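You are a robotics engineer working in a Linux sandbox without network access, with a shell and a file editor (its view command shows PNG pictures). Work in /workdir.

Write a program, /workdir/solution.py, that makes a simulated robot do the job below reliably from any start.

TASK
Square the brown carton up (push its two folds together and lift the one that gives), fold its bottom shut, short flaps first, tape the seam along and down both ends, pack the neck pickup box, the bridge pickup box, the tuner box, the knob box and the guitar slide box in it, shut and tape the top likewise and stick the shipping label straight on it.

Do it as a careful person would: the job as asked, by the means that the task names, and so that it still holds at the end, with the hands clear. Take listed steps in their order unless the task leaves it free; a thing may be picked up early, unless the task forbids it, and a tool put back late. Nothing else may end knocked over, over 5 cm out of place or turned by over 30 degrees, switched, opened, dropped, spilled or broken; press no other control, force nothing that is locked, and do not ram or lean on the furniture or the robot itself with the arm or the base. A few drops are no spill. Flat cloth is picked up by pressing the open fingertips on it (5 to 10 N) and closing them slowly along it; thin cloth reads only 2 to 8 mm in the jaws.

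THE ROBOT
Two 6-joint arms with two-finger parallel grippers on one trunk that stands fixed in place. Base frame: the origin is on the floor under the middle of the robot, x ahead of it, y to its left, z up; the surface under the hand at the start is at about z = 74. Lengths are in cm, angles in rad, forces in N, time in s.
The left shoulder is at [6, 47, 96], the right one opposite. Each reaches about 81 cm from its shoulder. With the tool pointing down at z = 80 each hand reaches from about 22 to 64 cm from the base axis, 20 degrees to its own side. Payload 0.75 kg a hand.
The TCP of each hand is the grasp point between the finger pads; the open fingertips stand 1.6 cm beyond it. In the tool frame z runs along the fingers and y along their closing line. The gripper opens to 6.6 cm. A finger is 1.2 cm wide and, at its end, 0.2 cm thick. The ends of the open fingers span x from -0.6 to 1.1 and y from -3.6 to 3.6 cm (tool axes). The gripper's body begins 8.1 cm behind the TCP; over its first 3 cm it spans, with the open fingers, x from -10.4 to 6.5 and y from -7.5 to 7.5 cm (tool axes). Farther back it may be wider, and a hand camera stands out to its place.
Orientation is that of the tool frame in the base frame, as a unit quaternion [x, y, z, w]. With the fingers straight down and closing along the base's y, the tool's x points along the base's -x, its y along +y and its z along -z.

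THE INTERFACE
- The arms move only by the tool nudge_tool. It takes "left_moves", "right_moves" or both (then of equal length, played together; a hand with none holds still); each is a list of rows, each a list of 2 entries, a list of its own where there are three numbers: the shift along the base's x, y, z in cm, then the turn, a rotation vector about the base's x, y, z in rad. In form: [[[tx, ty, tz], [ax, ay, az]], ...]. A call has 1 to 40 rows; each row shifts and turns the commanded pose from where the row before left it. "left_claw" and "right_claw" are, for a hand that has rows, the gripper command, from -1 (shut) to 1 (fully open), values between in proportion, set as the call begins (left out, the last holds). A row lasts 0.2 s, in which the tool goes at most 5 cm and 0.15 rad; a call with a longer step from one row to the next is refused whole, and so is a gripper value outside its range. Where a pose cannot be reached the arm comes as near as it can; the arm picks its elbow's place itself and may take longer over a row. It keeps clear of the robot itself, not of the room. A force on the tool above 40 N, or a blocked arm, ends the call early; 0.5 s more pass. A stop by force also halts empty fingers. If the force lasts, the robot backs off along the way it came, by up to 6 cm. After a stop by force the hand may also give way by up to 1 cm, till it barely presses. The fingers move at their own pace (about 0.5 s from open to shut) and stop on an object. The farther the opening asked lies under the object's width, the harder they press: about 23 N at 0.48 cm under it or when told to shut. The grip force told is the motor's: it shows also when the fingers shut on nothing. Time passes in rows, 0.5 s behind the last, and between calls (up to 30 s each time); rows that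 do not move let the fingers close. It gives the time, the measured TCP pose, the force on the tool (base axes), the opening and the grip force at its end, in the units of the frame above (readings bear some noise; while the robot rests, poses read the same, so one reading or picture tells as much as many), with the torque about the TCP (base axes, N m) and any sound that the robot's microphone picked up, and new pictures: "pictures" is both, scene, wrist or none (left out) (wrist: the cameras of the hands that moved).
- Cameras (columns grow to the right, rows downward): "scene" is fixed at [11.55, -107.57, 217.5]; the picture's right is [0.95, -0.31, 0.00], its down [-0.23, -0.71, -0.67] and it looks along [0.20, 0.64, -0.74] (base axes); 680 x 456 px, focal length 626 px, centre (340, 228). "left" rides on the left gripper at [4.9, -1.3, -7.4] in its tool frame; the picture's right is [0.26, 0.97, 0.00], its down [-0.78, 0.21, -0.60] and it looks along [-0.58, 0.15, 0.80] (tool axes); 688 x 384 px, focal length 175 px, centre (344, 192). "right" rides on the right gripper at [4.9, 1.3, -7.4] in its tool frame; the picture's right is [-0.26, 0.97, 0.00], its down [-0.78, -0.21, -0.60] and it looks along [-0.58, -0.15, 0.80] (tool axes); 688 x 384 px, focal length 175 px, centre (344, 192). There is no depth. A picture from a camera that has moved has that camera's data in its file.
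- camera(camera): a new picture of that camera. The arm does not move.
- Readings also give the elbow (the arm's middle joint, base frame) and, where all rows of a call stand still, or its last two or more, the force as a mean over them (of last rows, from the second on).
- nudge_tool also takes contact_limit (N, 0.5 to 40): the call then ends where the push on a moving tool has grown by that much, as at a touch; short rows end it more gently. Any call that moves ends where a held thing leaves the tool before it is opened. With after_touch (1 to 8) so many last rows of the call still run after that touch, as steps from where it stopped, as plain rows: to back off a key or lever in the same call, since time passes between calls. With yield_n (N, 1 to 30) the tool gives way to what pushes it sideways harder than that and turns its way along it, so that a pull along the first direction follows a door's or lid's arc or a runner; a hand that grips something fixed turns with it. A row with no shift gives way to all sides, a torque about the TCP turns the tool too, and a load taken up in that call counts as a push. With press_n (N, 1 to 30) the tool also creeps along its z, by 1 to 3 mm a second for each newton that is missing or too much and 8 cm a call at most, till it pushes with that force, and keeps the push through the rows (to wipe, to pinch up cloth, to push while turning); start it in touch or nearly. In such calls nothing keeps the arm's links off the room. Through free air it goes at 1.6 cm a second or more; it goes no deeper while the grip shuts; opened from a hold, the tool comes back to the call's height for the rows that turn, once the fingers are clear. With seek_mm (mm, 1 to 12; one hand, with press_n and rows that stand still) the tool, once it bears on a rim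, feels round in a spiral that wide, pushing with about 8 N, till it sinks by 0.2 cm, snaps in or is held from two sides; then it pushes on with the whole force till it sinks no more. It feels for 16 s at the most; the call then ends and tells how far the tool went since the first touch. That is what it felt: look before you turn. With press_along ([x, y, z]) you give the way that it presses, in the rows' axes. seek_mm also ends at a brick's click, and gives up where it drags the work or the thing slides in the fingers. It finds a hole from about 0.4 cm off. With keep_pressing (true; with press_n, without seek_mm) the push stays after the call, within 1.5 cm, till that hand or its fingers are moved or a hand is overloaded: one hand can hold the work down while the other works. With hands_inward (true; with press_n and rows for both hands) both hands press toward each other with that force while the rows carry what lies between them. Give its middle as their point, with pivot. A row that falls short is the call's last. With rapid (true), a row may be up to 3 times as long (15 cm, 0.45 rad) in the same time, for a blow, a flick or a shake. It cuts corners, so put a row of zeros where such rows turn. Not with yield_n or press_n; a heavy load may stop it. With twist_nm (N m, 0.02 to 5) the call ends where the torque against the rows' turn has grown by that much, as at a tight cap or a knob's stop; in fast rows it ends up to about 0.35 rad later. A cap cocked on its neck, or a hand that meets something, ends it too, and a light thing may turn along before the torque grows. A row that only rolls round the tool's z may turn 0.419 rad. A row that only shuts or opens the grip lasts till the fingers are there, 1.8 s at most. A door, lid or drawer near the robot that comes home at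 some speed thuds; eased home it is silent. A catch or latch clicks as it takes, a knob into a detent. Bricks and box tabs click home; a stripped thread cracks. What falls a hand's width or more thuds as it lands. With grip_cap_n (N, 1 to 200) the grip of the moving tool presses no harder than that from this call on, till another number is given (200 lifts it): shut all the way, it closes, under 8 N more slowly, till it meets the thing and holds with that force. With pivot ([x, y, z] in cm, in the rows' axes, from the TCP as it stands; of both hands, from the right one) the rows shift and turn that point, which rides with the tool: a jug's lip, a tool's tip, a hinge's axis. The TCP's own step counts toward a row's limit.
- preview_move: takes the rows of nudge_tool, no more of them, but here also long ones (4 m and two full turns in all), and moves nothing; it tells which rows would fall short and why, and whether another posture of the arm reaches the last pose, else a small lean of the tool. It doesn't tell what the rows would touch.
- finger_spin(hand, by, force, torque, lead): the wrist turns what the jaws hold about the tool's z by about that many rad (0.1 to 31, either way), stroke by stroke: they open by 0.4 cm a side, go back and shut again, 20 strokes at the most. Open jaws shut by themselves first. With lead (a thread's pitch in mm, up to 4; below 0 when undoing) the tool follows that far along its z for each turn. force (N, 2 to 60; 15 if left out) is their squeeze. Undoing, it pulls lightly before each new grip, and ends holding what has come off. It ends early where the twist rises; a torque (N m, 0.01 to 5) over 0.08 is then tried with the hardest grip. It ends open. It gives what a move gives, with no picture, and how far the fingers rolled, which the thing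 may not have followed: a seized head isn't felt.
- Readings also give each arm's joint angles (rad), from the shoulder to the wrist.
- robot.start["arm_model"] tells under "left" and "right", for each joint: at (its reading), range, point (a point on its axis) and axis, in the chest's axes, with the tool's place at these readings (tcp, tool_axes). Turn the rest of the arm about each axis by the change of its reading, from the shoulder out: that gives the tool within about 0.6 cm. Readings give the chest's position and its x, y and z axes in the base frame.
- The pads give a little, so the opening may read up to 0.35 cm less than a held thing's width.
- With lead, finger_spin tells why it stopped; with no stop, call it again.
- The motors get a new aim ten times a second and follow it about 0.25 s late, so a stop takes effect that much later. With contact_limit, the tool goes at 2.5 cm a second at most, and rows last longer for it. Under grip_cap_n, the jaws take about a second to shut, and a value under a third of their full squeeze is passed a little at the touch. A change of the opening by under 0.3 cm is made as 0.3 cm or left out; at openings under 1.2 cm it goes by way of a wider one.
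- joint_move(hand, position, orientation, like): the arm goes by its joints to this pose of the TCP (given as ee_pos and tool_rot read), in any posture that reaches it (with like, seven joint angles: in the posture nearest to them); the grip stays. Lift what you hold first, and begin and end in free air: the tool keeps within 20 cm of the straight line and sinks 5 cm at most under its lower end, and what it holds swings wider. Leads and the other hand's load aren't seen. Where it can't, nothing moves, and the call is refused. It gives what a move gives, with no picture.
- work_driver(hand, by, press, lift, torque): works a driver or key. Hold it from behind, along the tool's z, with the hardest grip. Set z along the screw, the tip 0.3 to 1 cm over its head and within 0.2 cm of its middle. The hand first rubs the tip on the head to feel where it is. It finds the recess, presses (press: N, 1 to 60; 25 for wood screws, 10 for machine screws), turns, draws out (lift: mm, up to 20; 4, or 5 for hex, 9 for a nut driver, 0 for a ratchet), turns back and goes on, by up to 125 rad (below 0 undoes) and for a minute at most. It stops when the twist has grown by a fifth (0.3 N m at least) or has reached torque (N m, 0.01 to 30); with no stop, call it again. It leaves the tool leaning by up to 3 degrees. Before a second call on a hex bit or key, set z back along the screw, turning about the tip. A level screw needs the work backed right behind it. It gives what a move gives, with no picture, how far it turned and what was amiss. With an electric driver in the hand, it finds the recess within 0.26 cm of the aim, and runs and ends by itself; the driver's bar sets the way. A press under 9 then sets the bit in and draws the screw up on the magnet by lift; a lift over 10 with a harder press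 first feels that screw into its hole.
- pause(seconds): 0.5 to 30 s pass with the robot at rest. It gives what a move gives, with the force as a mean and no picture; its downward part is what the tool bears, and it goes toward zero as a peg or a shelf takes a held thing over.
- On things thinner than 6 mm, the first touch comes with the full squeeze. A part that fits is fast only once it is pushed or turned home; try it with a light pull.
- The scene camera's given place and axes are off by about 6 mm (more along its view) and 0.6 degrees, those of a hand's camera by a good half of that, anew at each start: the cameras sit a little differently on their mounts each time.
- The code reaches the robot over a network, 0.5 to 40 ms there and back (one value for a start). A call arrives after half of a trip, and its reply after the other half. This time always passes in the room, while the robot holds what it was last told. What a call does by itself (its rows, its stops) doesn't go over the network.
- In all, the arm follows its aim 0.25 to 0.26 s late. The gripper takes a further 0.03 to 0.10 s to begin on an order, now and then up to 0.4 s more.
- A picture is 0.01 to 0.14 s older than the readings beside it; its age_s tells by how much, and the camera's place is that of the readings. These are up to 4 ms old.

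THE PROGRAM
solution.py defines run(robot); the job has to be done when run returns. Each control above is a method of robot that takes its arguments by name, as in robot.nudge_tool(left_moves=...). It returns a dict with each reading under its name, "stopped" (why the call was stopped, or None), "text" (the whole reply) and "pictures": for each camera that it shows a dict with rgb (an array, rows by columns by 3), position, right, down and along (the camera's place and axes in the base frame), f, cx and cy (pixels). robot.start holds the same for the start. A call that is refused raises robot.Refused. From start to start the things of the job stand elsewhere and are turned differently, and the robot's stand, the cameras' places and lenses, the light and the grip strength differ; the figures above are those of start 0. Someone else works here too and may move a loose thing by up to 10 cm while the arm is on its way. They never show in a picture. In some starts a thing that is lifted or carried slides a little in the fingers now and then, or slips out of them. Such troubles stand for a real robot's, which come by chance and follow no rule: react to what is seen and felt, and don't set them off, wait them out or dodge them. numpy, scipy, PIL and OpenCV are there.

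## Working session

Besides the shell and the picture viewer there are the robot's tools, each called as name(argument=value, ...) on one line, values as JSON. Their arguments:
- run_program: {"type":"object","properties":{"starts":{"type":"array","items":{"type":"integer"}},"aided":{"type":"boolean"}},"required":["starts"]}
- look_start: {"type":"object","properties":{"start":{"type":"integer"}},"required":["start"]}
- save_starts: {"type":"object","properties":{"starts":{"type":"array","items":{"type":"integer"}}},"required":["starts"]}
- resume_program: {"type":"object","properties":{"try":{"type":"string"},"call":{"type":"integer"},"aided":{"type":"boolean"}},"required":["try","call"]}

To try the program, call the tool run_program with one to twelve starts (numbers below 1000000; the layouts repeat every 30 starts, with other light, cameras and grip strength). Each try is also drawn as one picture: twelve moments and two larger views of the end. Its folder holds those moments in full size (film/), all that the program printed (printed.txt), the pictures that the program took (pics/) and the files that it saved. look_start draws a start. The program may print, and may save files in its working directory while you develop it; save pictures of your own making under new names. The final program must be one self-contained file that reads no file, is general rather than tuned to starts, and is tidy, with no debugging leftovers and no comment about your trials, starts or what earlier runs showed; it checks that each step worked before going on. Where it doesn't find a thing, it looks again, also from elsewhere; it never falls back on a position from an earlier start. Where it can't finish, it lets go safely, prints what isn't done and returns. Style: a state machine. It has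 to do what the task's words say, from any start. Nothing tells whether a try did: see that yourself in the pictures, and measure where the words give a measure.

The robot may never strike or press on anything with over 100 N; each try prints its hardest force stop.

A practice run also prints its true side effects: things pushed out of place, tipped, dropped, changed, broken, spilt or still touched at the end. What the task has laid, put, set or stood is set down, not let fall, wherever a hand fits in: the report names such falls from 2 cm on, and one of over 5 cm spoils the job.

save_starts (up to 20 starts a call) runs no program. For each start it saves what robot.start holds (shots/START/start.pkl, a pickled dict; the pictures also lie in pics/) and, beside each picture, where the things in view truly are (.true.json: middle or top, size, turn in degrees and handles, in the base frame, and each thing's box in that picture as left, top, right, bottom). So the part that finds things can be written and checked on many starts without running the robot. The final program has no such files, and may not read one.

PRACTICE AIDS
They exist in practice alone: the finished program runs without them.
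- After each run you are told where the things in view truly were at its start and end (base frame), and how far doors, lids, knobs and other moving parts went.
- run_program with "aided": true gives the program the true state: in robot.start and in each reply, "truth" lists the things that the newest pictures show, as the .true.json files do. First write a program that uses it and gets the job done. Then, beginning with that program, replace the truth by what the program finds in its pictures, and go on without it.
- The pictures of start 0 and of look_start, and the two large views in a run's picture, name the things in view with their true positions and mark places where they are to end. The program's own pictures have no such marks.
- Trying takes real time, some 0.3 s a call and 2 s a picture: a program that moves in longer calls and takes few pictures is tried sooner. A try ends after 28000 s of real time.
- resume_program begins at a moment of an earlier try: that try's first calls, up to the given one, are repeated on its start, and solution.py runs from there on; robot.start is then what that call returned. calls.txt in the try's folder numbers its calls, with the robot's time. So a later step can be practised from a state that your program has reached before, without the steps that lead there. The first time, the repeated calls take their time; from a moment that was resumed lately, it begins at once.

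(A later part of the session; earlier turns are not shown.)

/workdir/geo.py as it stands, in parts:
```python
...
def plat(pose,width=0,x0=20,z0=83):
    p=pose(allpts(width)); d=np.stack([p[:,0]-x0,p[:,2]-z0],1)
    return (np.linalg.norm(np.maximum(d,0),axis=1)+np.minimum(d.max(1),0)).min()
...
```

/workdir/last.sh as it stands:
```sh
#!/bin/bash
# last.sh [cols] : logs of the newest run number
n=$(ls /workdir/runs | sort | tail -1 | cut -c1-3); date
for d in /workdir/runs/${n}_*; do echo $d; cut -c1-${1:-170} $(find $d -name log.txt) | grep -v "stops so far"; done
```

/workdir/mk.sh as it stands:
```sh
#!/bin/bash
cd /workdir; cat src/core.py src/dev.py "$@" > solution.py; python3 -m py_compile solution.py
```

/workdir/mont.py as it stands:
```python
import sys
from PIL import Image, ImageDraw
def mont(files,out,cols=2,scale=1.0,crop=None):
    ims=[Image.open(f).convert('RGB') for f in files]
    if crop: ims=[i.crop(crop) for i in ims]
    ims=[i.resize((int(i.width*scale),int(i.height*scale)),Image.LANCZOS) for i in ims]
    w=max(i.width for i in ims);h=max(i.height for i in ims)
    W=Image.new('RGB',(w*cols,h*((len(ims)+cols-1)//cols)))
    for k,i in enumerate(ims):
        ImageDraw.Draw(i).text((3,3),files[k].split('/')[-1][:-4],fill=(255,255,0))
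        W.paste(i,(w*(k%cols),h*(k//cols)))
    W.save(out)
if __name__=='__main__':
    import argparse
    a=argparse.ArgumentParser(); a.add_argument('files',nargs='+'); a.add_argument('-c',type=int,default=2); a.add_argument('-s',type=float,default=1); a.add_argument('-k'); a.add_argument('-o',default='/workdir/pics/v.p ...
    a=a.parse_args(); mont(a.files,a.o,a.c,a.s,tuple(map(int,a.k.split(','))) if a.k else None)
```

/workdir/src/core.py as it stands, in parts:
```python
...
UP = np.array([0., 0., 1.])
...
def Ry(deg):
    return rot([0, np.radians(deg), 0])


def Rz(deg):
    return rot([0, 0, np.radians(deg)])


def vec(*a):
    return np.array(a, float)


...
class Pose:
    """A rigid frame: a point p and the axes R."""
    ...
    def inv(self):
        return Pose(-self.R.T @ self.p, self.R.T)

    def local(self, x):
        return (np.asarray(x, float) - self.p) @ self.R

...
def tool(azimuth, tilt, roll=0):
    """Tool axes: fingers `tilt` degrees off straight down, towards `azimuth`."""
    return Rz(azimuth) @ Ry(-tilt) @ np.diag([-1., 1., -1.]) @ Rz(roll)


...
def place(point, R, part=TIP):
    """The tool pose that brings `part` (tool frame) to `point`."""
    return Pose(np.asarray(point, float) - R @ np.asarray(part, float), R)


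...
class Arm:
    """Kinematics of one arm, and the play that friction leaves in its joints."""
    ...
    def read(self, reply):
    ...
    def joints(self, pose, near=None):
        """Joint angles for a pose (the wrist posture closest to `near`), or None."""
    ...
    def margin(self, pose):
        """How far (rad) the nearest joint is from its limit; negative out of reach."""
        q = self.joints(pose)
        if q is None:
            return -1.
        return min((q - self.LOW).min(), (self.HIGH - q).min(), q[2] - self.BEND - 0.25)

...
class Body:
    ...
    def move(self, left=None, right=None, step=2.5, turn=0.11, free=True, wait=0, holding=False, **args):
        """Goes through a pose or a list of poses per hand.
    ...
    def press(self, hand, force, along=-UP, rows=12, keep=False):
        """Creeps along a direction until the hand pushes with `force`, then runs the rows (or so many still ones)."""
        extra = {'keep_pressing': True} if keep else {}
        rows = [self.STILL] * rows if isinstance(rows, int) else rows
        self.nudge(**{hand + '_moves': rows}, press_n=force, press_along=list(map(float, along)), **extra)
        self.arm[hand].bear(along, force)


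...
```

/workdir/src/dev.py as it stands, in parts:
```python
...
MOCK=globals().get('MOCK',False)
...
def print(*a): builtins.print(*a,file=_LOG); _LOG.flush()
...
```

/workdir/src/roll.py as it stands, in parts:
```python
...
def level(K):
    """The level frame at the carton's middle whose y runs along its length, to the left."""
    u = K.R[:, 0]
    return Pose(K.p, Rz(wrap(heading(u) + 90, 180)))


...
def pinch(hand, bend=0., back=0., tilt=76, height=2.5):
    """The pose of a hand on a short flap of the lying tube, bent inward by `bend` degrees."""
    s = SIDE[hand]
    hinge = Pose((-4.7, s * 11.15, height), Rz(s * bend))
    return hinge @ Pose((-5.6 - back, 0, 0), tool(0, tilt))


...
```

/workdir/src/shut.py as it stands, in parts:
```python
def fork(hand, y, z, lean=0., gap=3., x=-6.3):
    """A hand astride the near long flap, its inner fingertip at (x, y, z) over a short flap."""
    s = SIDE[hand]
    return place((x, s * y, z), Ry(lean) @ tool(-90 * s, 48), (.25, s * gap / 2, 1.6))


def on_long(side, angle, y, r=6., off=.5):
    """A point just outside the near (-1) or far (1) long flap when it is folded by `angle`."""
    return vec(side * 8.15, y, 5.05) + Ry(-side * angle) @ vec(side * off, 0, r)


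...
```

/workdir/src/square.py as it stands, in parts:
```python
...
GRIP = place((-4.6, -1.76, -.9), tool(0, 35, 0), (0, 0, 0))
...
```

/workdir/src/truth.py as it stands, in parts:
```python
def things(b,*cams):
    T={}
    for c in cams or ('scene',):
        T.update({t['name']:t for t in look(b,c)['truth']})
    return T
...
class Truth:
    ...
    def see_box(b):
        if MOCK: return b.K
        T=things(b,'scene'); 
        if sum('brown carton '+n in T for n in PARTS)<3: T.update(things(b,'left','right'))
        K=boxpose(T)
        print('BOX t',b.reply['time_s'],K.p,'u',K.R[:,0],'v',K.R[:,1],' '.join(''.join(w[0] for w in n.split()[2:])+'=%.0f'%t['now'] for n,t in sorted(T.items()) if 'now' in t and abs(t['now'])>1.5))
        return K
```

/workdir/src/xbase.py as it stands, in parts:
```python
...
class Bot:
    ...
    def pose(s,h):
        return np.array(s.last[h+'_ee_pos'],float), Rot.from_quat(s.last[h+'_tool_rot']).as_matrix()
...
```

resume_program(try="059_start7", call=110, aided=true)

```text
start 7: the program ran to its end; ended at 205 s after 37 calls; force stops 0; side effects: ship carton back bottom is still touched; ship carton front bottom is still touched; ship gun is still touched; picture: runs/062_start7/film.png
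truly, at the start (base frame, cm): neck pickup box middle [34.3, 33.8, 75.8], turned -113.0 degrees; brown carton inside top [44.3, 14.0, 82.3], turned -90.0 degrees; bridge pickup box middle [49.5, 39.4, 75.8], turned 130.0 degrees; tuner box middle [37.9, 51.3, 75.7], turned 65.0 degrees; knob box middle [52.6, 52.6, 75.3], turned -135.0 degrees; guitar slide box middle [56.0, -43.1, 75.5], turned 74.0 degrees; shipping label middle [59.3, 38.0, 81.5], turned -90.0 degrees; brown carton back bottom flap middle [39.7, -2.0, 75.1], turned to 0.0 degrees (shut 90.0, open 0.0); brown carton right bottom flap middle [40.1, -5.0, 74.5], turned to -0.0 degrees (shut 90.0, open 0.0); brown carton front bottom flap middle [39.7, 14.0, 74.2], turned to 0.0 degrees (shut 90.0, open 0.0); brown carton left bottom flap middle [40.1, 17.0, 74.8], turned to 0.0 degrees (shut 90.0, open 0.0); brown carton back wall middle [48.8, -2.0, 75.1], turned to 178.0 degrees (shut 90.0, open 0.0); brown carton right wall middle [48.8, -5.0, 74.5], turned to 2.0 degrees (shut 90.0, open 0.0); brown carton left wall middle [48.8, 17.0, 74.8], turned to 2.0 degrees (shut 90.0, open 0.0); brown carton back top flap middle [57.9, -2.0, 75.1], turned to 0.0 degrees (shut 90.0, open 0.0); brown carton right top flap middle [57.5, -5.0, 74.5], turned to -0.0 degrees (shut 90.0, open 0.0)
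truly, at the end (base frame, cm): brown carton middle [35.3, -0.2, 87.1], turned -95.0 degrees; neck pickup box middle [34.3, 33.8, 75.8], turned -113.0 degrees; brown carton inside top [43.4, -1.0, 91.6], turned -95.0 degrees; bridge pickup box middle [49.5, 39.4, 75.8], turned 130.0 degrees; tuner box middle [37.9, 51.3, 75.7], turned 65.0 degrees; guitar slide box middle [56.0, -43.1, 75.5], turned 74.0 degrees; shipping label middle [59.3, 38.0, 81.5], turned -90.0 degrees; brown carton left bottom flap middle [44.2, 6.2, 91.8], turned to 90.0 degrees (shut 90.0, open 0.0); red tape gun middle [43.0, -6.7, 109.9], turned 36.0 degrees; brown carton back bottom flap middle [47.6, -1.1, 92.2], turned to 90.3 degrees (shut 90.0, open 0.0); brown carton front bottom flap middle [39.4, -0.6, 92.2], turned to 90.3 degrees (shut 90.0, open 0.0); brown carton left wall middle [44.5, 10.3, 87.1], turned to 90.9 degrees (shut 90.0, open 0.0); brown carton back wall middle [51.6, -1.4, 87.1], turned to 89.1 degrees (shut 90.0, open 0.0); brown carton right bottom flap middle [42.8, -7.9, 91.8], turned to 90.0 degrees (shut 90.0, open 0.0); brown carton right wall middle [42.5, -12.0, 87.1], turned to 90.9 degrees (shut 90.0, open 0.0); brown carton front top flap middle [35.0, -0.2, 78.0], turned to -3.2 degrees (shut 90.0, open 0.0)
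truly, parts that move: brown carton back bottom flap turns from 90 (shut) to 0 (open) degrees: 0 at the start, 0 to 90.3 on the way, 90.3 at the end; brown carton right bottom flap turns from 90 (shut) to 0 (open) degrees: -0 at the start, -0 to 90 on the way, 90 at the end; brown carton front bottom flap turns from 90 (shut) to 0 (open) degrees: 0 at the start, 0 to 90.3 on the way, 90.3 at the end; brown carton left bottom flap turns from 90 (shut) to 0 (open) degrees: 0 at the start, 0 to 90 on the way, 90 at the end; brown carton back wall turns from 90 (shut) to 0 (open) degrees: 178 at the start, 88.7 to 178 on the way, 89.1 at the end; brown carton right wall turns from 90 (shut) to 0 (open) degrees: 2 at the start, 2 to 91.3 on the way, 90.9 at the end; brown carton left wall turns from 90 (shut) to 0 (open) degrees: 2 at the start, 2 to 91.3 on the way, 90.9 at the end; brown carton back top flap turns from 90 (shut) to 0 (open) degrees: 0 at the start, 0 to 0 on the way, 0 at the end
```

```bash
cd /workdir; ./last.sh 260
```

```text
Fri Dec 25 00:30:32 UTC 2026
/workdir/runs/062_start7
BOX t 162.6 [43.29 -0.86 87.13] u [-0.08 -1.    0.  ] v [-0. -0. -1.] bbf=90 bw=89 fbf=88 ftf=-3 lbf=90 lw=91 rbf=90 rw=91
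gun r tip [ 48.11 -62.14  74.63] F [2. 1. 7.] w 2.21
near t 187.4 roller [  0.33 -14.09  -0.18] F [-4. -7. -6.] w 2.17 bbox read [ 41.71 -22.19 100.  ] handle read [ 41.63 -22.03 109.56] true ([42.7, -23.1, 100.8], [[42.3, -22.3, 110.2]], 58.0, 93) []
wall t 190.3 roller [  0.59 -10.92  -0.29] F [-5. -9. -6.] w 2.17 bbox read [ 42.23 -18.83 100.01] handle read [ 42.12 -18.51 109.57] true ([43.2, -19.7, 100.8], [[42.7, -18.7, 110.3]], 52.0, 93) []
BOX t 190.3 [43.4  -0.85 87.12] u [-0.08 -1.    0.  ] v [-0. -0. -1.] bbf=90 bw=89 fbf=89 ftf=-3 lbf=90 lw=91 rbf=90 rw=91
up t 193.1 roller [  1.21 -10.8    3.62] F [ -4. -12.  -8.] w 2.17 bbox read [ 42.89 -18.22 104.2 ] handle read [ 42.81 -17.5  113.74] true ([43.9, -19.1, 105.0], [[43.4, -17.7, 114.4]], 30.0, 93) []
BOX t 193.1 [43.39 -0.86 87.13] u [-0.08 -1.    0.  ] v [-0. -0. -1.] bbf=90 bw=89 fbf=89 ftf=-3 lbf=90 lw=91 rbf=90 rw=91
edge t 197.1 roller [-0.87 -5.83  6.56] F [-4. -9. -8.] w 2.17 bbox read [ 41.59 -12.35 107.49] handle read [ 41.77 -11.12 116.97] true ([42.5, -13.1, 108.2], [[42.3, -11.2, 117.5]], -33.0, 92) []
  TXT ['heard: rip']
top t 200.0 roller [-0.15 -5.49  6.06] F [2. 5. 6.] w 2.17 bbox read [ 41.98 -12.22 106.91] handle read [ 41.94 -11.1  116.41] true ([42.8, -13.0, 107.7], [[42.6, -11.3, 117.0]], 2.0, 92) []
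  TXT ['heard: rip, rip']
along t 203.0 roller [0.63 0.48 6.01] F [-3. -9.  5.] w 2.17 bbox read [ 42.89  -6.65 106.7 ] handle read [ 42.66  -5.75 116.22] true ([43.6, -7.4, 107.5], [[43.3, -6.0, 116.9]], 35.0, 92) []
BOX t 203.0 [43.46 -0.83 87.12] u [-0.08 -1.    0.  ] v [-0. -0. -1.] bbf=90 bw=89 fbf=90 ftf=-3 lbf=90 lw=91 rbf=90 rw=91
lift t 205.1 roller [-0.59  0.62  8.28] F [ -6. -13.  -9.] w 2.17 bbox read [ 42.3   -6.03 109.17] handle read [ 42.4   -4.87 118.66] true ([43.0, -6.7, 109.9], [[43.1, -5.0, 119.3]], 36.0, 90) []
BOX t 205.1 [43.47 -0.83 87.12] u [-0.08 -1.    0.  ] v [-0. -0. -1.] bbf=90 bw=89 fbf=90 ftf=-3 lbf=90 lw=91 rbf=90 rw=91
```

```bash
cd /workdir; ls runs/062_start7/pics | grep png | tr '\n' ' '; cd runs/062_start7/pics; python3 ../../../mont.py $(ls *left.png | tail -6) -c 2 -s 2.4 -k 180,140,580,384
```

```text
140_scene.png 141_scene.png 156_scene.png 157_left.png 159_scene.png 160_left.png 161_scene.png 163_scene.png 164_left.png 165_scene.png 167_scene.png 168_left.png 170_scene.png 171_left.png 173_scene.png 174_left.png 175_scene.png 177_scene.png 178_left.png 179_scene.png 
```

View /workdir/pics/v.png

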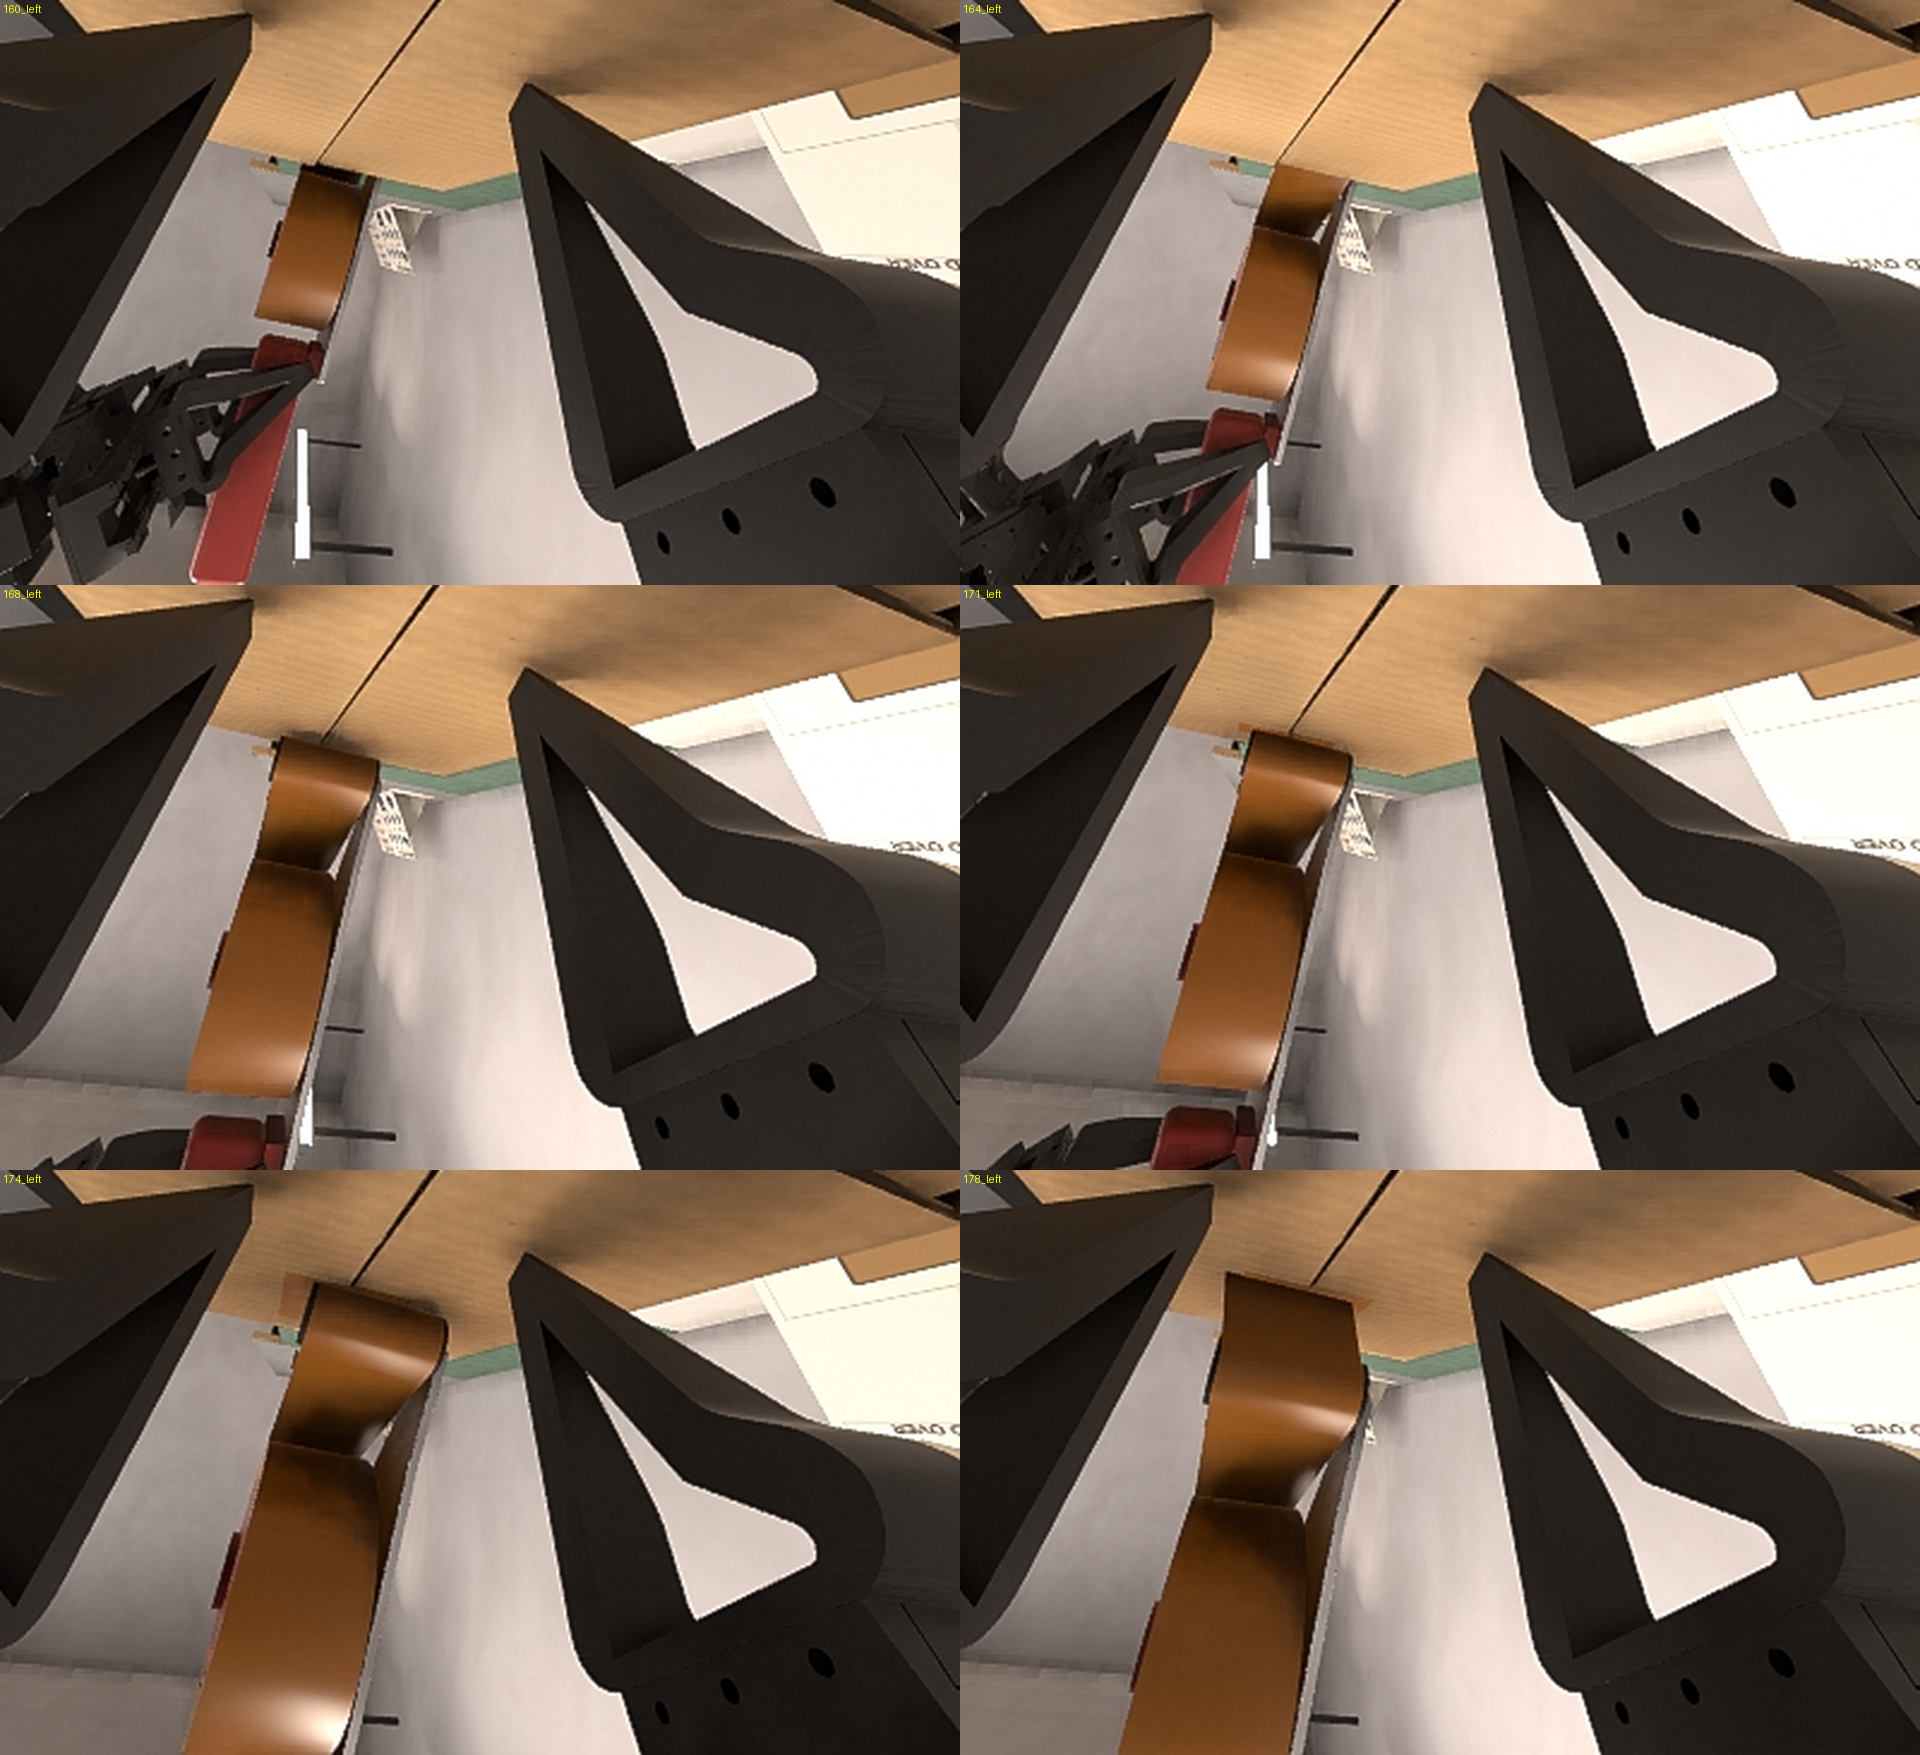

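```bash
cd /workdir; cd runs/062_start7/pics; python3 ../../../mont.py 159_scene.png 163_scene.png 167_scene.png 170_scene.png 173_scene.png 177_scene.png -c 3 -s 2.6 -k 220,60,460,320
```

```text
(no output)
```

View /workdir/pics/v.png

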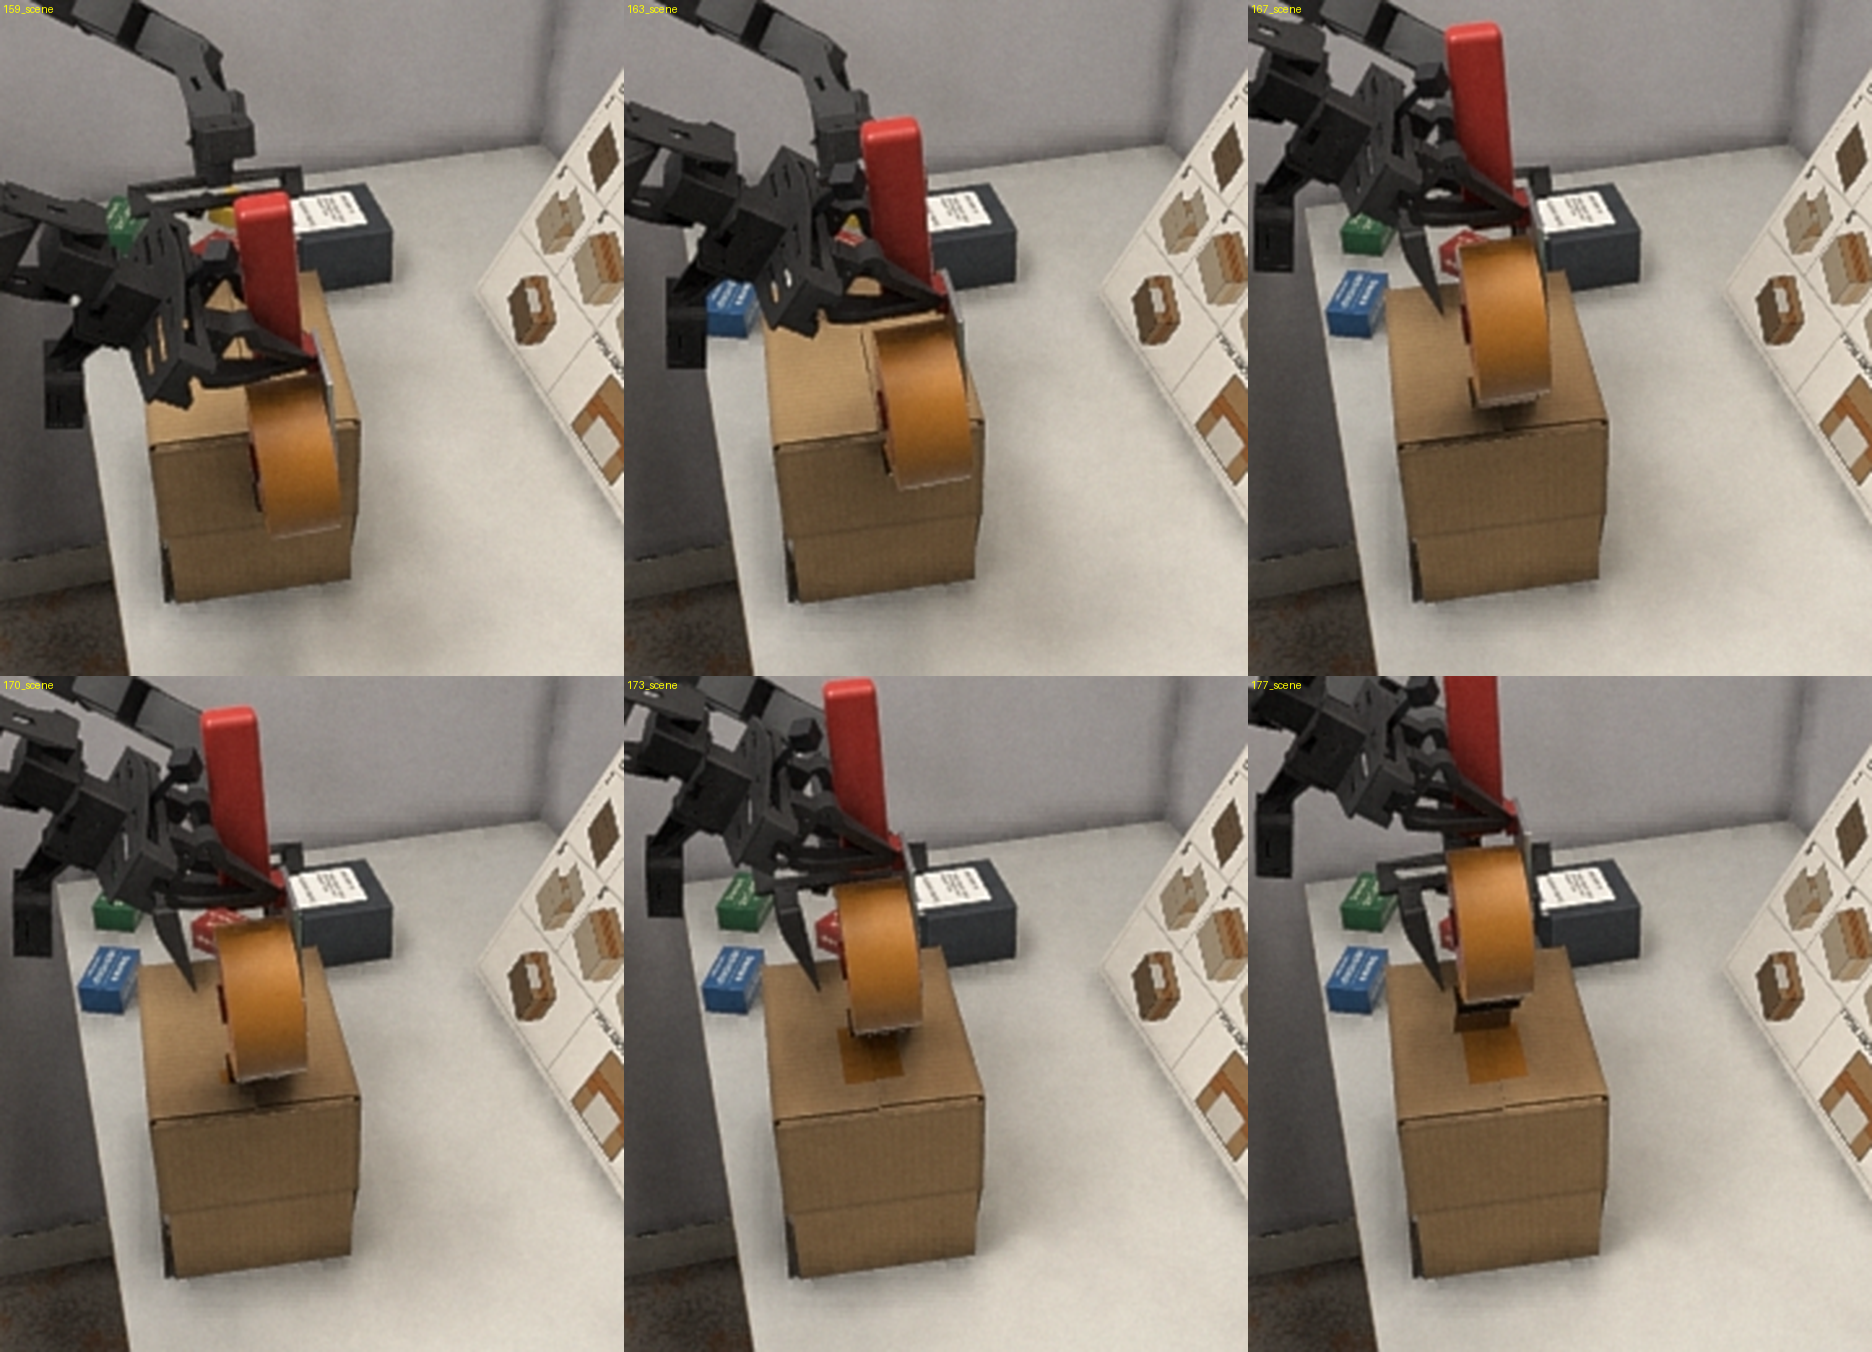

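```bash
cd /workdir; grep -n "" runs/062_start7/calls.txt | sed -n 118,135p; cat > src/tx.py <<'E'
class Job(Truth,Squaring,Turning,Shutting,Body): pass
def gunpose(roller,lean,az=0):
    R=Rz(az)@Ry(-lean)@np.array([[0,1,0],[0,0,-1],[-1,0,0.]])
    return place(roller,R,(14.1,-5,0))
def roller(b): return (b.right.pose@GRIP.inv())(14.1,-5,0)
def tg(b,tag,F,*cams):
    G=b.right.pose@GRIP.inv(); x=F.R.T@G.R[:,0]
    T=things(b,*(cams or ('scene',)))
    g=T.get('red tape gun'); s=''
    if g and not MOCK:
        c,h=F.local(g['centre']),F.local(g['handles'][0]); d=h-c; L=np.degrees(np.arctan2(d[1],d[2]))-10.6; a=np.radians(L)
        s='true %s L=%.0f'%(c+vec(-d[0]*1.5,5*np.cos(a)-14.1*np.sin(a),-14.1*np.cos(a)-5*np.sin(a)),L)
    print(tag,'t',b.reply['time_s'],'roller',F.local(roller(b)),'L=%.0f'%np.degrees(np.arctan2(-x[1],-x[2])),'F',b.right.force.round(),'w',b.right.width,s,[t for n,t in T.items() if 'tape' in n and 'gun' not in n] or '')
E
cat > src/t2.py <<'E'
def run(robot):
    b=Job(robot); b.K=Pose((43.3,-.8,87.1),Rz(-95))
    try:
        F=level(b.see_box())
        at=lambda y,z,lean:F@gunpose((0,y,z),lean,-90)@GRIP
        for L in (-25,-40,-55,-70,-85):
            b.move(right=at(-14.5,0,L))
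            b.press('right',6,F.R[:,1]); hit='rip' in b.reply['text']; tg(b,'wall %d'%L,F)
            b.press('right',6,F.R[:,1],rows=[[[0,0,.4],[0,0,0]]]*4); hit=hit or 'rip' in b.reply['text']; tg(b,'up',F)
            if hit: break
            b.move(right=b.right.goal-F.R[:,1]*2)
        b.press('right',6,F.R[:,1],rows=[[[0,0,.4],[0,0,0]]]*6); tg(b,'up',F); b.see_box()
        y=F.local(roller(b))[1]
        b.move(right=[at(y+.3,5.2,L*.8),at(y+1,5.6,L*.4),at(y+2,5.6,0)],step=.5,free=False); tg(b,'edge',F)
        b.press('right',6); tg(b,'top',F)
        b.press('right',6,rows=[[list(F.R[:,1]*.5),[0,0,0]]]*14); tg(b,'along',F); b.see_box()
        _,y,z=F.local(roller(b))
        for L in (-12,-24,-36,-48):
            b.move(right=at(y,z,L),free=False); tg(b,'tip %d'%L,F,'scene','left')
        b.move(right=b.right.goal+UP*4,step=.5,free=False); tg(b,'lift',F); b.see_box()
    except (Failed,AssertionError) as e: print('FAILED',repr(e)); b.see_box()
E
./mk.sh src/square.py src/truth.py src/roll.py src/shut.py src/tx.py src/t2.py; python3 mock.py 7 r
```

```text
118:118 175.9 s nudge_tool
119:119 177.2 s nudge_tool
120:120 178.5 s nudge_tool
121:121 185.6 s nudge_tool
122:122 186.6 s nudge_tool
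123:123 187.4 s nudge_tool
124:124 187.4 s camera
125:125 187.4 s camera
126:126 190.3 s nudge_tool
127:127 190.3 s camera
128:128 190.3 s camera
129:129 190.4 s camera
130:130 193.1 s nudge_tool
131:131 193.1 s camera
132:132 193.1 s camera
133:133 193.1 s camera
134:134 197.1 s nudge_tool
135:135 197.1 s camera
mock: fast joint right ['move:244', 'nudge:223'] [ 35.41 -15.16  92.43] [ 0.85  0.34  1.56 -0.06  1.27  0.76]
mock: fast joint right ['move:244', 'nudge:223'] [ 41.68 -29.37 100.31] [ 0.59 -0.27  2.42 -1.78  0.27 -0.5 ]
mock: fast joint right ['move:244', 'nudge:223'] [ 41.41 -32.35  98.03] [ 0.42 -0.27  2.56 -2.95  0.29  0.72]
mock: limit right ['move:244', 'nudge:223'] [ 41.43 -32.41  96.45] [ 0.38 -0.2   2.61 -3.17  0.46  0.99]
mock: limit right ['press:295', 'nudge:223'] [ 41.44 -32.46  94.84] [ 0.35 -0.1   2.66 -3.27  0.64  1.13]
mock: limit right ['press:295', 'nudge:223'] [ 41.44 -32.46  95.24] [ 0.35 -0.12  2.65 -3.27  0.62  1.13]
mock: limit right ['move:244', 'nudge:223'] [ 40.95 -34.8   96.19] [ 0.25 -0.2   2.68 -3.46  0.57  1.26]
mock: limit right ['move:244', 'nudge:223'] [ 41.08 -34.58  93.84] [ 0.23 -0.06  2.71 -3.44  0.78  1.29]
mock: limit right ['press:295', 'nudge:223'] [ 41.75 -33.93  90.52] [ 0.21  0.24  2.7  -3.44  1.19  1.34]
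mock: limit right ['press:295', 'nudge:223'] [ 41.75 -33.93  90.92] [ 0.21  0.22  2.7  -3.44  1.17  1.35]
mock: limit right ['move:244', 'nudge:223'] [ 41.24 -36.21  92.08] [ 0.09  0.14  2.74 -3.57  1.13  1.4 ]
mock: limit right ['move:244', 'nudge:223'] [ 41.61 -35.37  89.55] [ 0.12  0.33  2.71 -3.53  1.33  1.4 ]
mock: limit right ['press:295', 'nudge:223'] [ 41.62 -34.    85.2 ] [ 0.16  0.67  2.63 -3.5   1.67  1.44]
mock: limit right ['press:295', 'nudge:223'] [ 41.62 -34.    85.6 ] [ 0.16  0.65  2.64 -3.5   1.66  1.45]
mock: limit right ['move:244', 'nudge:223'] [ 40.96 -36.29  86.  ] [ 0.05  0.61  2.68 -3.61  1.63  1.44]
mock: limit right ['press:295', 'nudge:223'] [ 40.96 -36.29  86.4 ] [ 0.05  0.59  2.69 -3.61  1.61  1.45]
mock: limit right ['move:244', 'nudge:223'] [ 40.76 -36.36  89.02] [ 0.05  0.43  2.73 -3.6   1.5   1.49]
mock: fast joint right ['move:244', 'nudge:223'] [ 42.09 -24.52 102.68] [ 0.68 -0.22  2.36 -2.11  0.32  0.05]
mock ok 30 calls 62 s
```

```bash
cd /workdir; cat > /tmp/k1.py <<'E'
import sys; sys.path.insert(0,'/workdir')
from geo import *
GRIP = place((-4.6, -1.76, -.9), tool(0, 35, 0), (0, 0, 0))
def gunpose(roller,lean,az=0):
    R=Rz(az)@Ry(-lean)@np.array([[0,1,0],[0,0,-1],[-1,0,0.]])
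    return place(roller,R,(14.1,-5,0))
A=Arm('right'); F=Pose((43.3,-.8,87.1),Rz(-5))
for L in (-10,-25,-40,-55,-70,-85):
    P=F@gunpose((0,-12.5,0),L,-90)@GRIP
    print(L,A.joints(P),A.joints(P,vec(0,0,2,0,-1,0)),plat(P,2.2,16,83).round(1))
E
python3 /tmp/k1.py
```

```text
-10 [ 0.93 -0.03  1.94 -1.06  0.83 -1.44] [ 0.93 -0.03  1.94  2.08 -0.83  1.7 ] 22.5
-25 [ 0.79 -0.17  2.21 -1.28  0.52 -1.06] [ 0.79 -0.17  2.21 -1.28  0.52 -1.06] 20.2
-40 [ 0.61 -0.21  2.45 -2.22  0.31  0.02] [ 0.61 -0.21  2.45 -2.22  0.31  0.02] 17.2
-55 [ 0.44 -0.09  2.62 -3.14  0.63  1.05] [ 0.44 -0.09  2.62  0.01 -0.63 -2.09] 14.1
-70 [0.31 0.24 2.69 2.94 1.17 1.32] [ 0.31  0.24  2.69 -0.2  -1.17 -1.82] 9.5
-85 [0.26 0.65 2.63 2.88 1.66 1.46] [ 0.26  0.65  2.63 -0.26 -1.66 -1.68] 4.9
```

```bash
cd /workdir; cat >> /tmp/k1.py <<'E'
for c,yaw in (((45,-8),30),((48,-8),30),((48,-10),40),((44,-3),25),((50,-6),20)):
  F=Pose((*c,87.1),Rz(yaw)); print(c,yaw); q=vec(.5,0,2,0,1,0)
  for y,z,L in ((-12.5,0,-85),(-12.5,0,-60),(-12.5,0,-40),(-12,5.5,-20),(-8,6.3,0),(0,6.3,0),(10,6.3,0),(12,6,30),(12.5,0,45),(12.5,0,60),(12.5,0,85)):
    P=F@gunpose((0,y,z),L,-90)@GRIP
    print('  ',y,z,L,A.joints(P),round(A.margin(P),2))
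E
python3 /tmp/k1.py | tail -n +7
```

```text
(45, -8) 30
   -12.5 0 -85 [-0.12  0.93  1.49  1.78  1.33  2.2 ] 0.29
   -12.5 0 -60 [-0.08  0.6   1.61  1.58  1.06  2.12] 0.62
   -12.5 0 -40 [0.04 0.36 1.69 1.38 0.81 2.12] 0.86
   -12 5.5 -20 [0.24 0.13 1.61 0.8  0.62 2.56] 0.49
   -8 6.3 0 [ 0.6   0.07  1.57 -0.13  0.55 -2.99] 0.07
   0 6.3 0 [ 0.81  0.12  1.51 -0.41  0.62 -2.64] 0.42
   10 6.3 0 [ 1.03  0.25  1.32 -0.61  0.77 -2.37] 0.68
   12 6 30 [ 1.32  0.75  0.59 -0.94  1.32 -2.62] 0.14
   12.5 0 45 None -1.0
   12.5 0 60 None -1.0
   12.5 0 85 None -1.0
(48, -8) 30
   -12.5 0 -85 [-0.12  1.    1.32  1.76  1.3   2.3 ] 0.22
   -12.5 0 -60 [-0.07  0.68  1.46  1.54  1.06  2.2 ] 0.54
   -12.5 0 -40 [0.03 0.45 1.54 1.33 0.82 2.2 ] 0.77
   -12 5.5 -20 [0.22 0.23 1.48 0.78 0.66 2.59] 0.47
   -8 6.3 0 [ 0.56  0.15  1.46 -0.06  0.57 -3.07] -0.02
   0 6.3 0 [ 0.76  0.19  1.41 -0.33  0.62 -2.74] 0.32
   10 6.3 0 [ 0.97  0.31  1.23 -0.54  0.77 -2.46] 0.59
   12 6 30 [ 1.27  0.83  0.43 -0.91  1.33 -2.71] -0.02
   12.5 0 45 None -1.0
   12.5 0 60 None -1.0
   12.5 0 85 None -1.0
(48, -10) 40
   -12.5 0 -85 [-0.1   1.29  0.69  1.59  1.4   2.66] -0.07
   -12.5 0 -60 [-0.07  0.94  0.96  1.37  1.24  2.45] 0.28
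   -12.5 0 -40 [0.01 0.67 1.16 1.19 1.05 2.32] 0.55
   -12 5.5 -20 [0.16 0.4  1.22 0.86 0.89 2.45] 0.61
   -8 6.3 0 [0.46 0.2  1.4  0.34 0.63 2.73] 0.33
   0 6.3 0 [0.65 0.16 1.45 0.07 0.57 3.06] -0.0
   10 6.3 0 [ 0.9   0.18  1.42 -0.28  0.61 -2.79] 0.26
   12 6 30 [ 1.26  0.43  1.14 -0.94  1.   -2.56] 0.49
   12.5 0 45 [ 1.38  0.64  1.12 -1.2   1.1  -2.44] 0.58
   12.5 0 60 [ 1.46  0.85  0.94 -1.33  1.26 -2.56] 0.37
   12.5 0 85 [ 1.52  1.24  0.56 -1.55  1.42 -2.84] -0.02
(44, -3) 25
   -12.5 0 -85 [-0.03  0.83  1.75  1.97  1.27  2.01] 0.39
   -12.5 0 -60 [0.02 0.48 1.85 1.78 0.93 1.97] 0.74
   -12.5 0 -40 [0.16 0.25 1.86 1.53 0.61 2.06] 0.97
   -12 5.5 -20 [0.4  0.07 1.69 0.55 0.46 2.91] 0.15
   -8 6.3 0 [ 0.76  0.12  1.5  -0.45  0.64 -2.58] 0.47
   0 6.3 0 [ 0.94  0.24  1.34 -0.61  0.76 -2.37] 0.68
   10 6.3 0 [ 1.12  0.46  1.   -0.68  0.97 -2.27] 0.56
   12 6 30 None -1.0
   12.5 0 45 None -1.0
   12.5 0 60 None -1.0
   12.5 0 85 None -1.0
(50, -6) 20
   -12.5 0 -85 [-0.1   0.87  1.65  1.97  1.24  2.07] 0.35
   -12.5 0 -60 [-0.05  0.53  1.74  1.76  0.91  2.03] 0.69
   -12.5 0 -40 [0.08 0.32 1.76 1.48 0.61 2.13] 0.9
   -12 5.5 -20 [0.3  0.15 1.59 0.53 0.48 2.92] 0.13
   -8 6.3 0 [ 0.65  0.2   1.4  -0.41  0.65 -2.64] 0.42
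   0 6.3 0 [ 0.82  0.31  1.24 -0.56  0.77 -2.44] 0.62
   10 6.3 0 [ 1.    0.54  0.87 -0.64  0.99 -2.34] 0.43
   12 6 30 None -1.0
   12.5 0 45 None -1.0
   12.5 0 60 None -1.0
   12.5 0 85 None -1.0
```

```bash
cd /workdir; cat > /tmp/k2.py <<'E'
import sys; sys.path.insert(0,'/workdir')
from geo import *
for f in ('square','roll','shut'): exec(open(f'/workdir/src/{f}.py').read())
def gunpose(roller,lean,az=0):
    R=Rz(az)@Ry(-lean)@np.array([[0,1,0],[0,0,-1],[-1,0,0.]])
    return place(roller,R,(14.1,-5,0))
A=Arm('right'); B=Arm('left')
def marg(a,P,near=None):
    q=a.joints(P,near)
    if q is None: return -1,near
    return min((q-a.LOW).min(),(a.HIGH-q).min(),q[2]-a.BEND-.25),q
def tape(F,tau,Ls,Le):
    G=place((-4.6,-1.76,-.9),tool(0,tau,180),(0,0,0))
    seq=[(-12.5,0,-Ls),(-12.5,5,-Ls),(-12,6,-Ls/2),(-10,6.3,0),(0,6.3,0),(10,6.3,0),(12,6,Le/2),(12.5,5,Le),(12.5,0,Le)]
    best=-9
    for s in (1,-1):
        m=9;q=vec(.5,0,2,0,s,0)
        q=A.joints(F@gunpose((0,0,6.3),0,-90)@G,q)
        if q is None: continue
        for part in (seq[4:],seq[4::-1]):
            qq=q
            for y,z,L in part:
                mm,qq=marg(A,F@gunpose((0,y,z),L,-90)@G,qq); m=min(m,mm,abs(qq[4])-.2)
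        best=max(best,m)
    return best
def tuck(F):
    m=[marg(a,F@fork(a.name,*s))[0] for a in (A,B) for s in ((14,10),(7,3.8),(7,4.2,47,1.5),(14,8,38,3,-5))]
    m.append(marg(A,F@place(on_long(1,0,0,6.3,3),tool(75,42))+UP*3)[0])
    m.append(marg(B,F@place((0,5,5.5),tool(-90,35)))[0])
    return min(m)
def stand(F):
    end=Pose(F.p,F.R@Ry(90))
    return min(marg(a,end@pinch(a.name,-25)+UP*3)[0] for a in (A,B))
for Ls,Le in ((60,60),(45,45),(30,30)):
  for tau in (0,15,35):
    R=[]
    for x in range(34,56,3):
      for y in range(-14,5,3):
        for yaw in range(0,50,8):
            F=Pose((x,y,87.1),Rz(yaw)); t=tape(F,tau,Ls,Le)
            if t<0: continue
            F2=F-UP*7.7
            R.append((round(min(t,tuck(F),tuck(F2),tape(F2,tau,Ls,Le)),2),x,y,yaw,round(t,2),round(stand(F),2)))
    print(Ls,Le,tau,sorted(R)[::-1][:4])
E
python3 /tmp/k2.py | sed 's/np.float64//g'
```

```text
60 60 0 [((0.3), 37, -14, 24, (0.33), (0.42)), ((0.28), 34, -8, 32, (0.34), (0.35)), ((0.26), 37, -11, 24, (0.37), (0.41)), ((0.26), 34, -11, 32, (0.31), (0.37))]
60 60 15 [((0.14), 34, -11, 24, (0.15), (0.49)), ((0.09), 34, -14, 16, (0.15), (0.58)), ((0.08), 37, -14, 16, (0.14), (0.53)), ((0.07), 37, -11, 24, (0.07), (0.41))]
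60 60 35 [((0.08), 34, -14, 40, (0.33), (0.27)), ((0.07), 40, -14, 32, (0.32), (0.17)), ((0.07), 34, -11, 40, (0.32), (0.24)), ((0.05), 37, -14, 32, (0.31), (0.3))]
45 45 0 [((0.38), 40, -14, 16, (0.42), (0.46)), ((0.37), 34, -11, 24, (0.41), (0.49)), ((0.35), 34, -14, 24, (0.35), (0.49)), ((0.34), 34, -8, 24, (0.42), (0.48))]
45 45 15 [((0.07), 43, -14, 16, (0.07), (0.34)), ((0.07), 37, -11, 24, (0.07), (0.41)), ((0.07), 34, -11, 24, (0.07), (0.49)), ((0.06), 40, -8, 24, (0.06), (0.29))]
45 45 35 [((0.13), 34, -14, 24, (0.22), (0.49)), ((0.08), 37, -14, 24, (0.2), (0.42)), ((0.08), 34, -14, 40, (0.33), (0.27)), ((0.07), 40, -14, 32, (0.32), (0.17))]
30 30 0 [((0.43), 37, -11, 16, (0.43), (0.53)), ((0.41), 40, -11, 16, (0.41), (0.46)), ((0.4), 34, -8, 24, (0.4), (0.48)), ((0.4), 34, -8, 16, (0.44), (0.6))]
30 30 15 [((0.15), 34, -14, 0, (0.21), (0.44)), ((0.14), 37, -14, 0, (0.14), (0.22)), ((0.1), 40, -11, 8, (0.1), (0.5)), ((0.09), 40, -14, 0, (0.09), -1)]
30 30 35 [((0.13), 34, -14, 24, (0.34), (0.49)), ((0.1), 40, -11, 24, (0.3), (0.32)), ((0.09), 34, -8, 32, (0.32), (0.35)), ((0.08), 37, -11, 24, (0.29), (0.41))]
```

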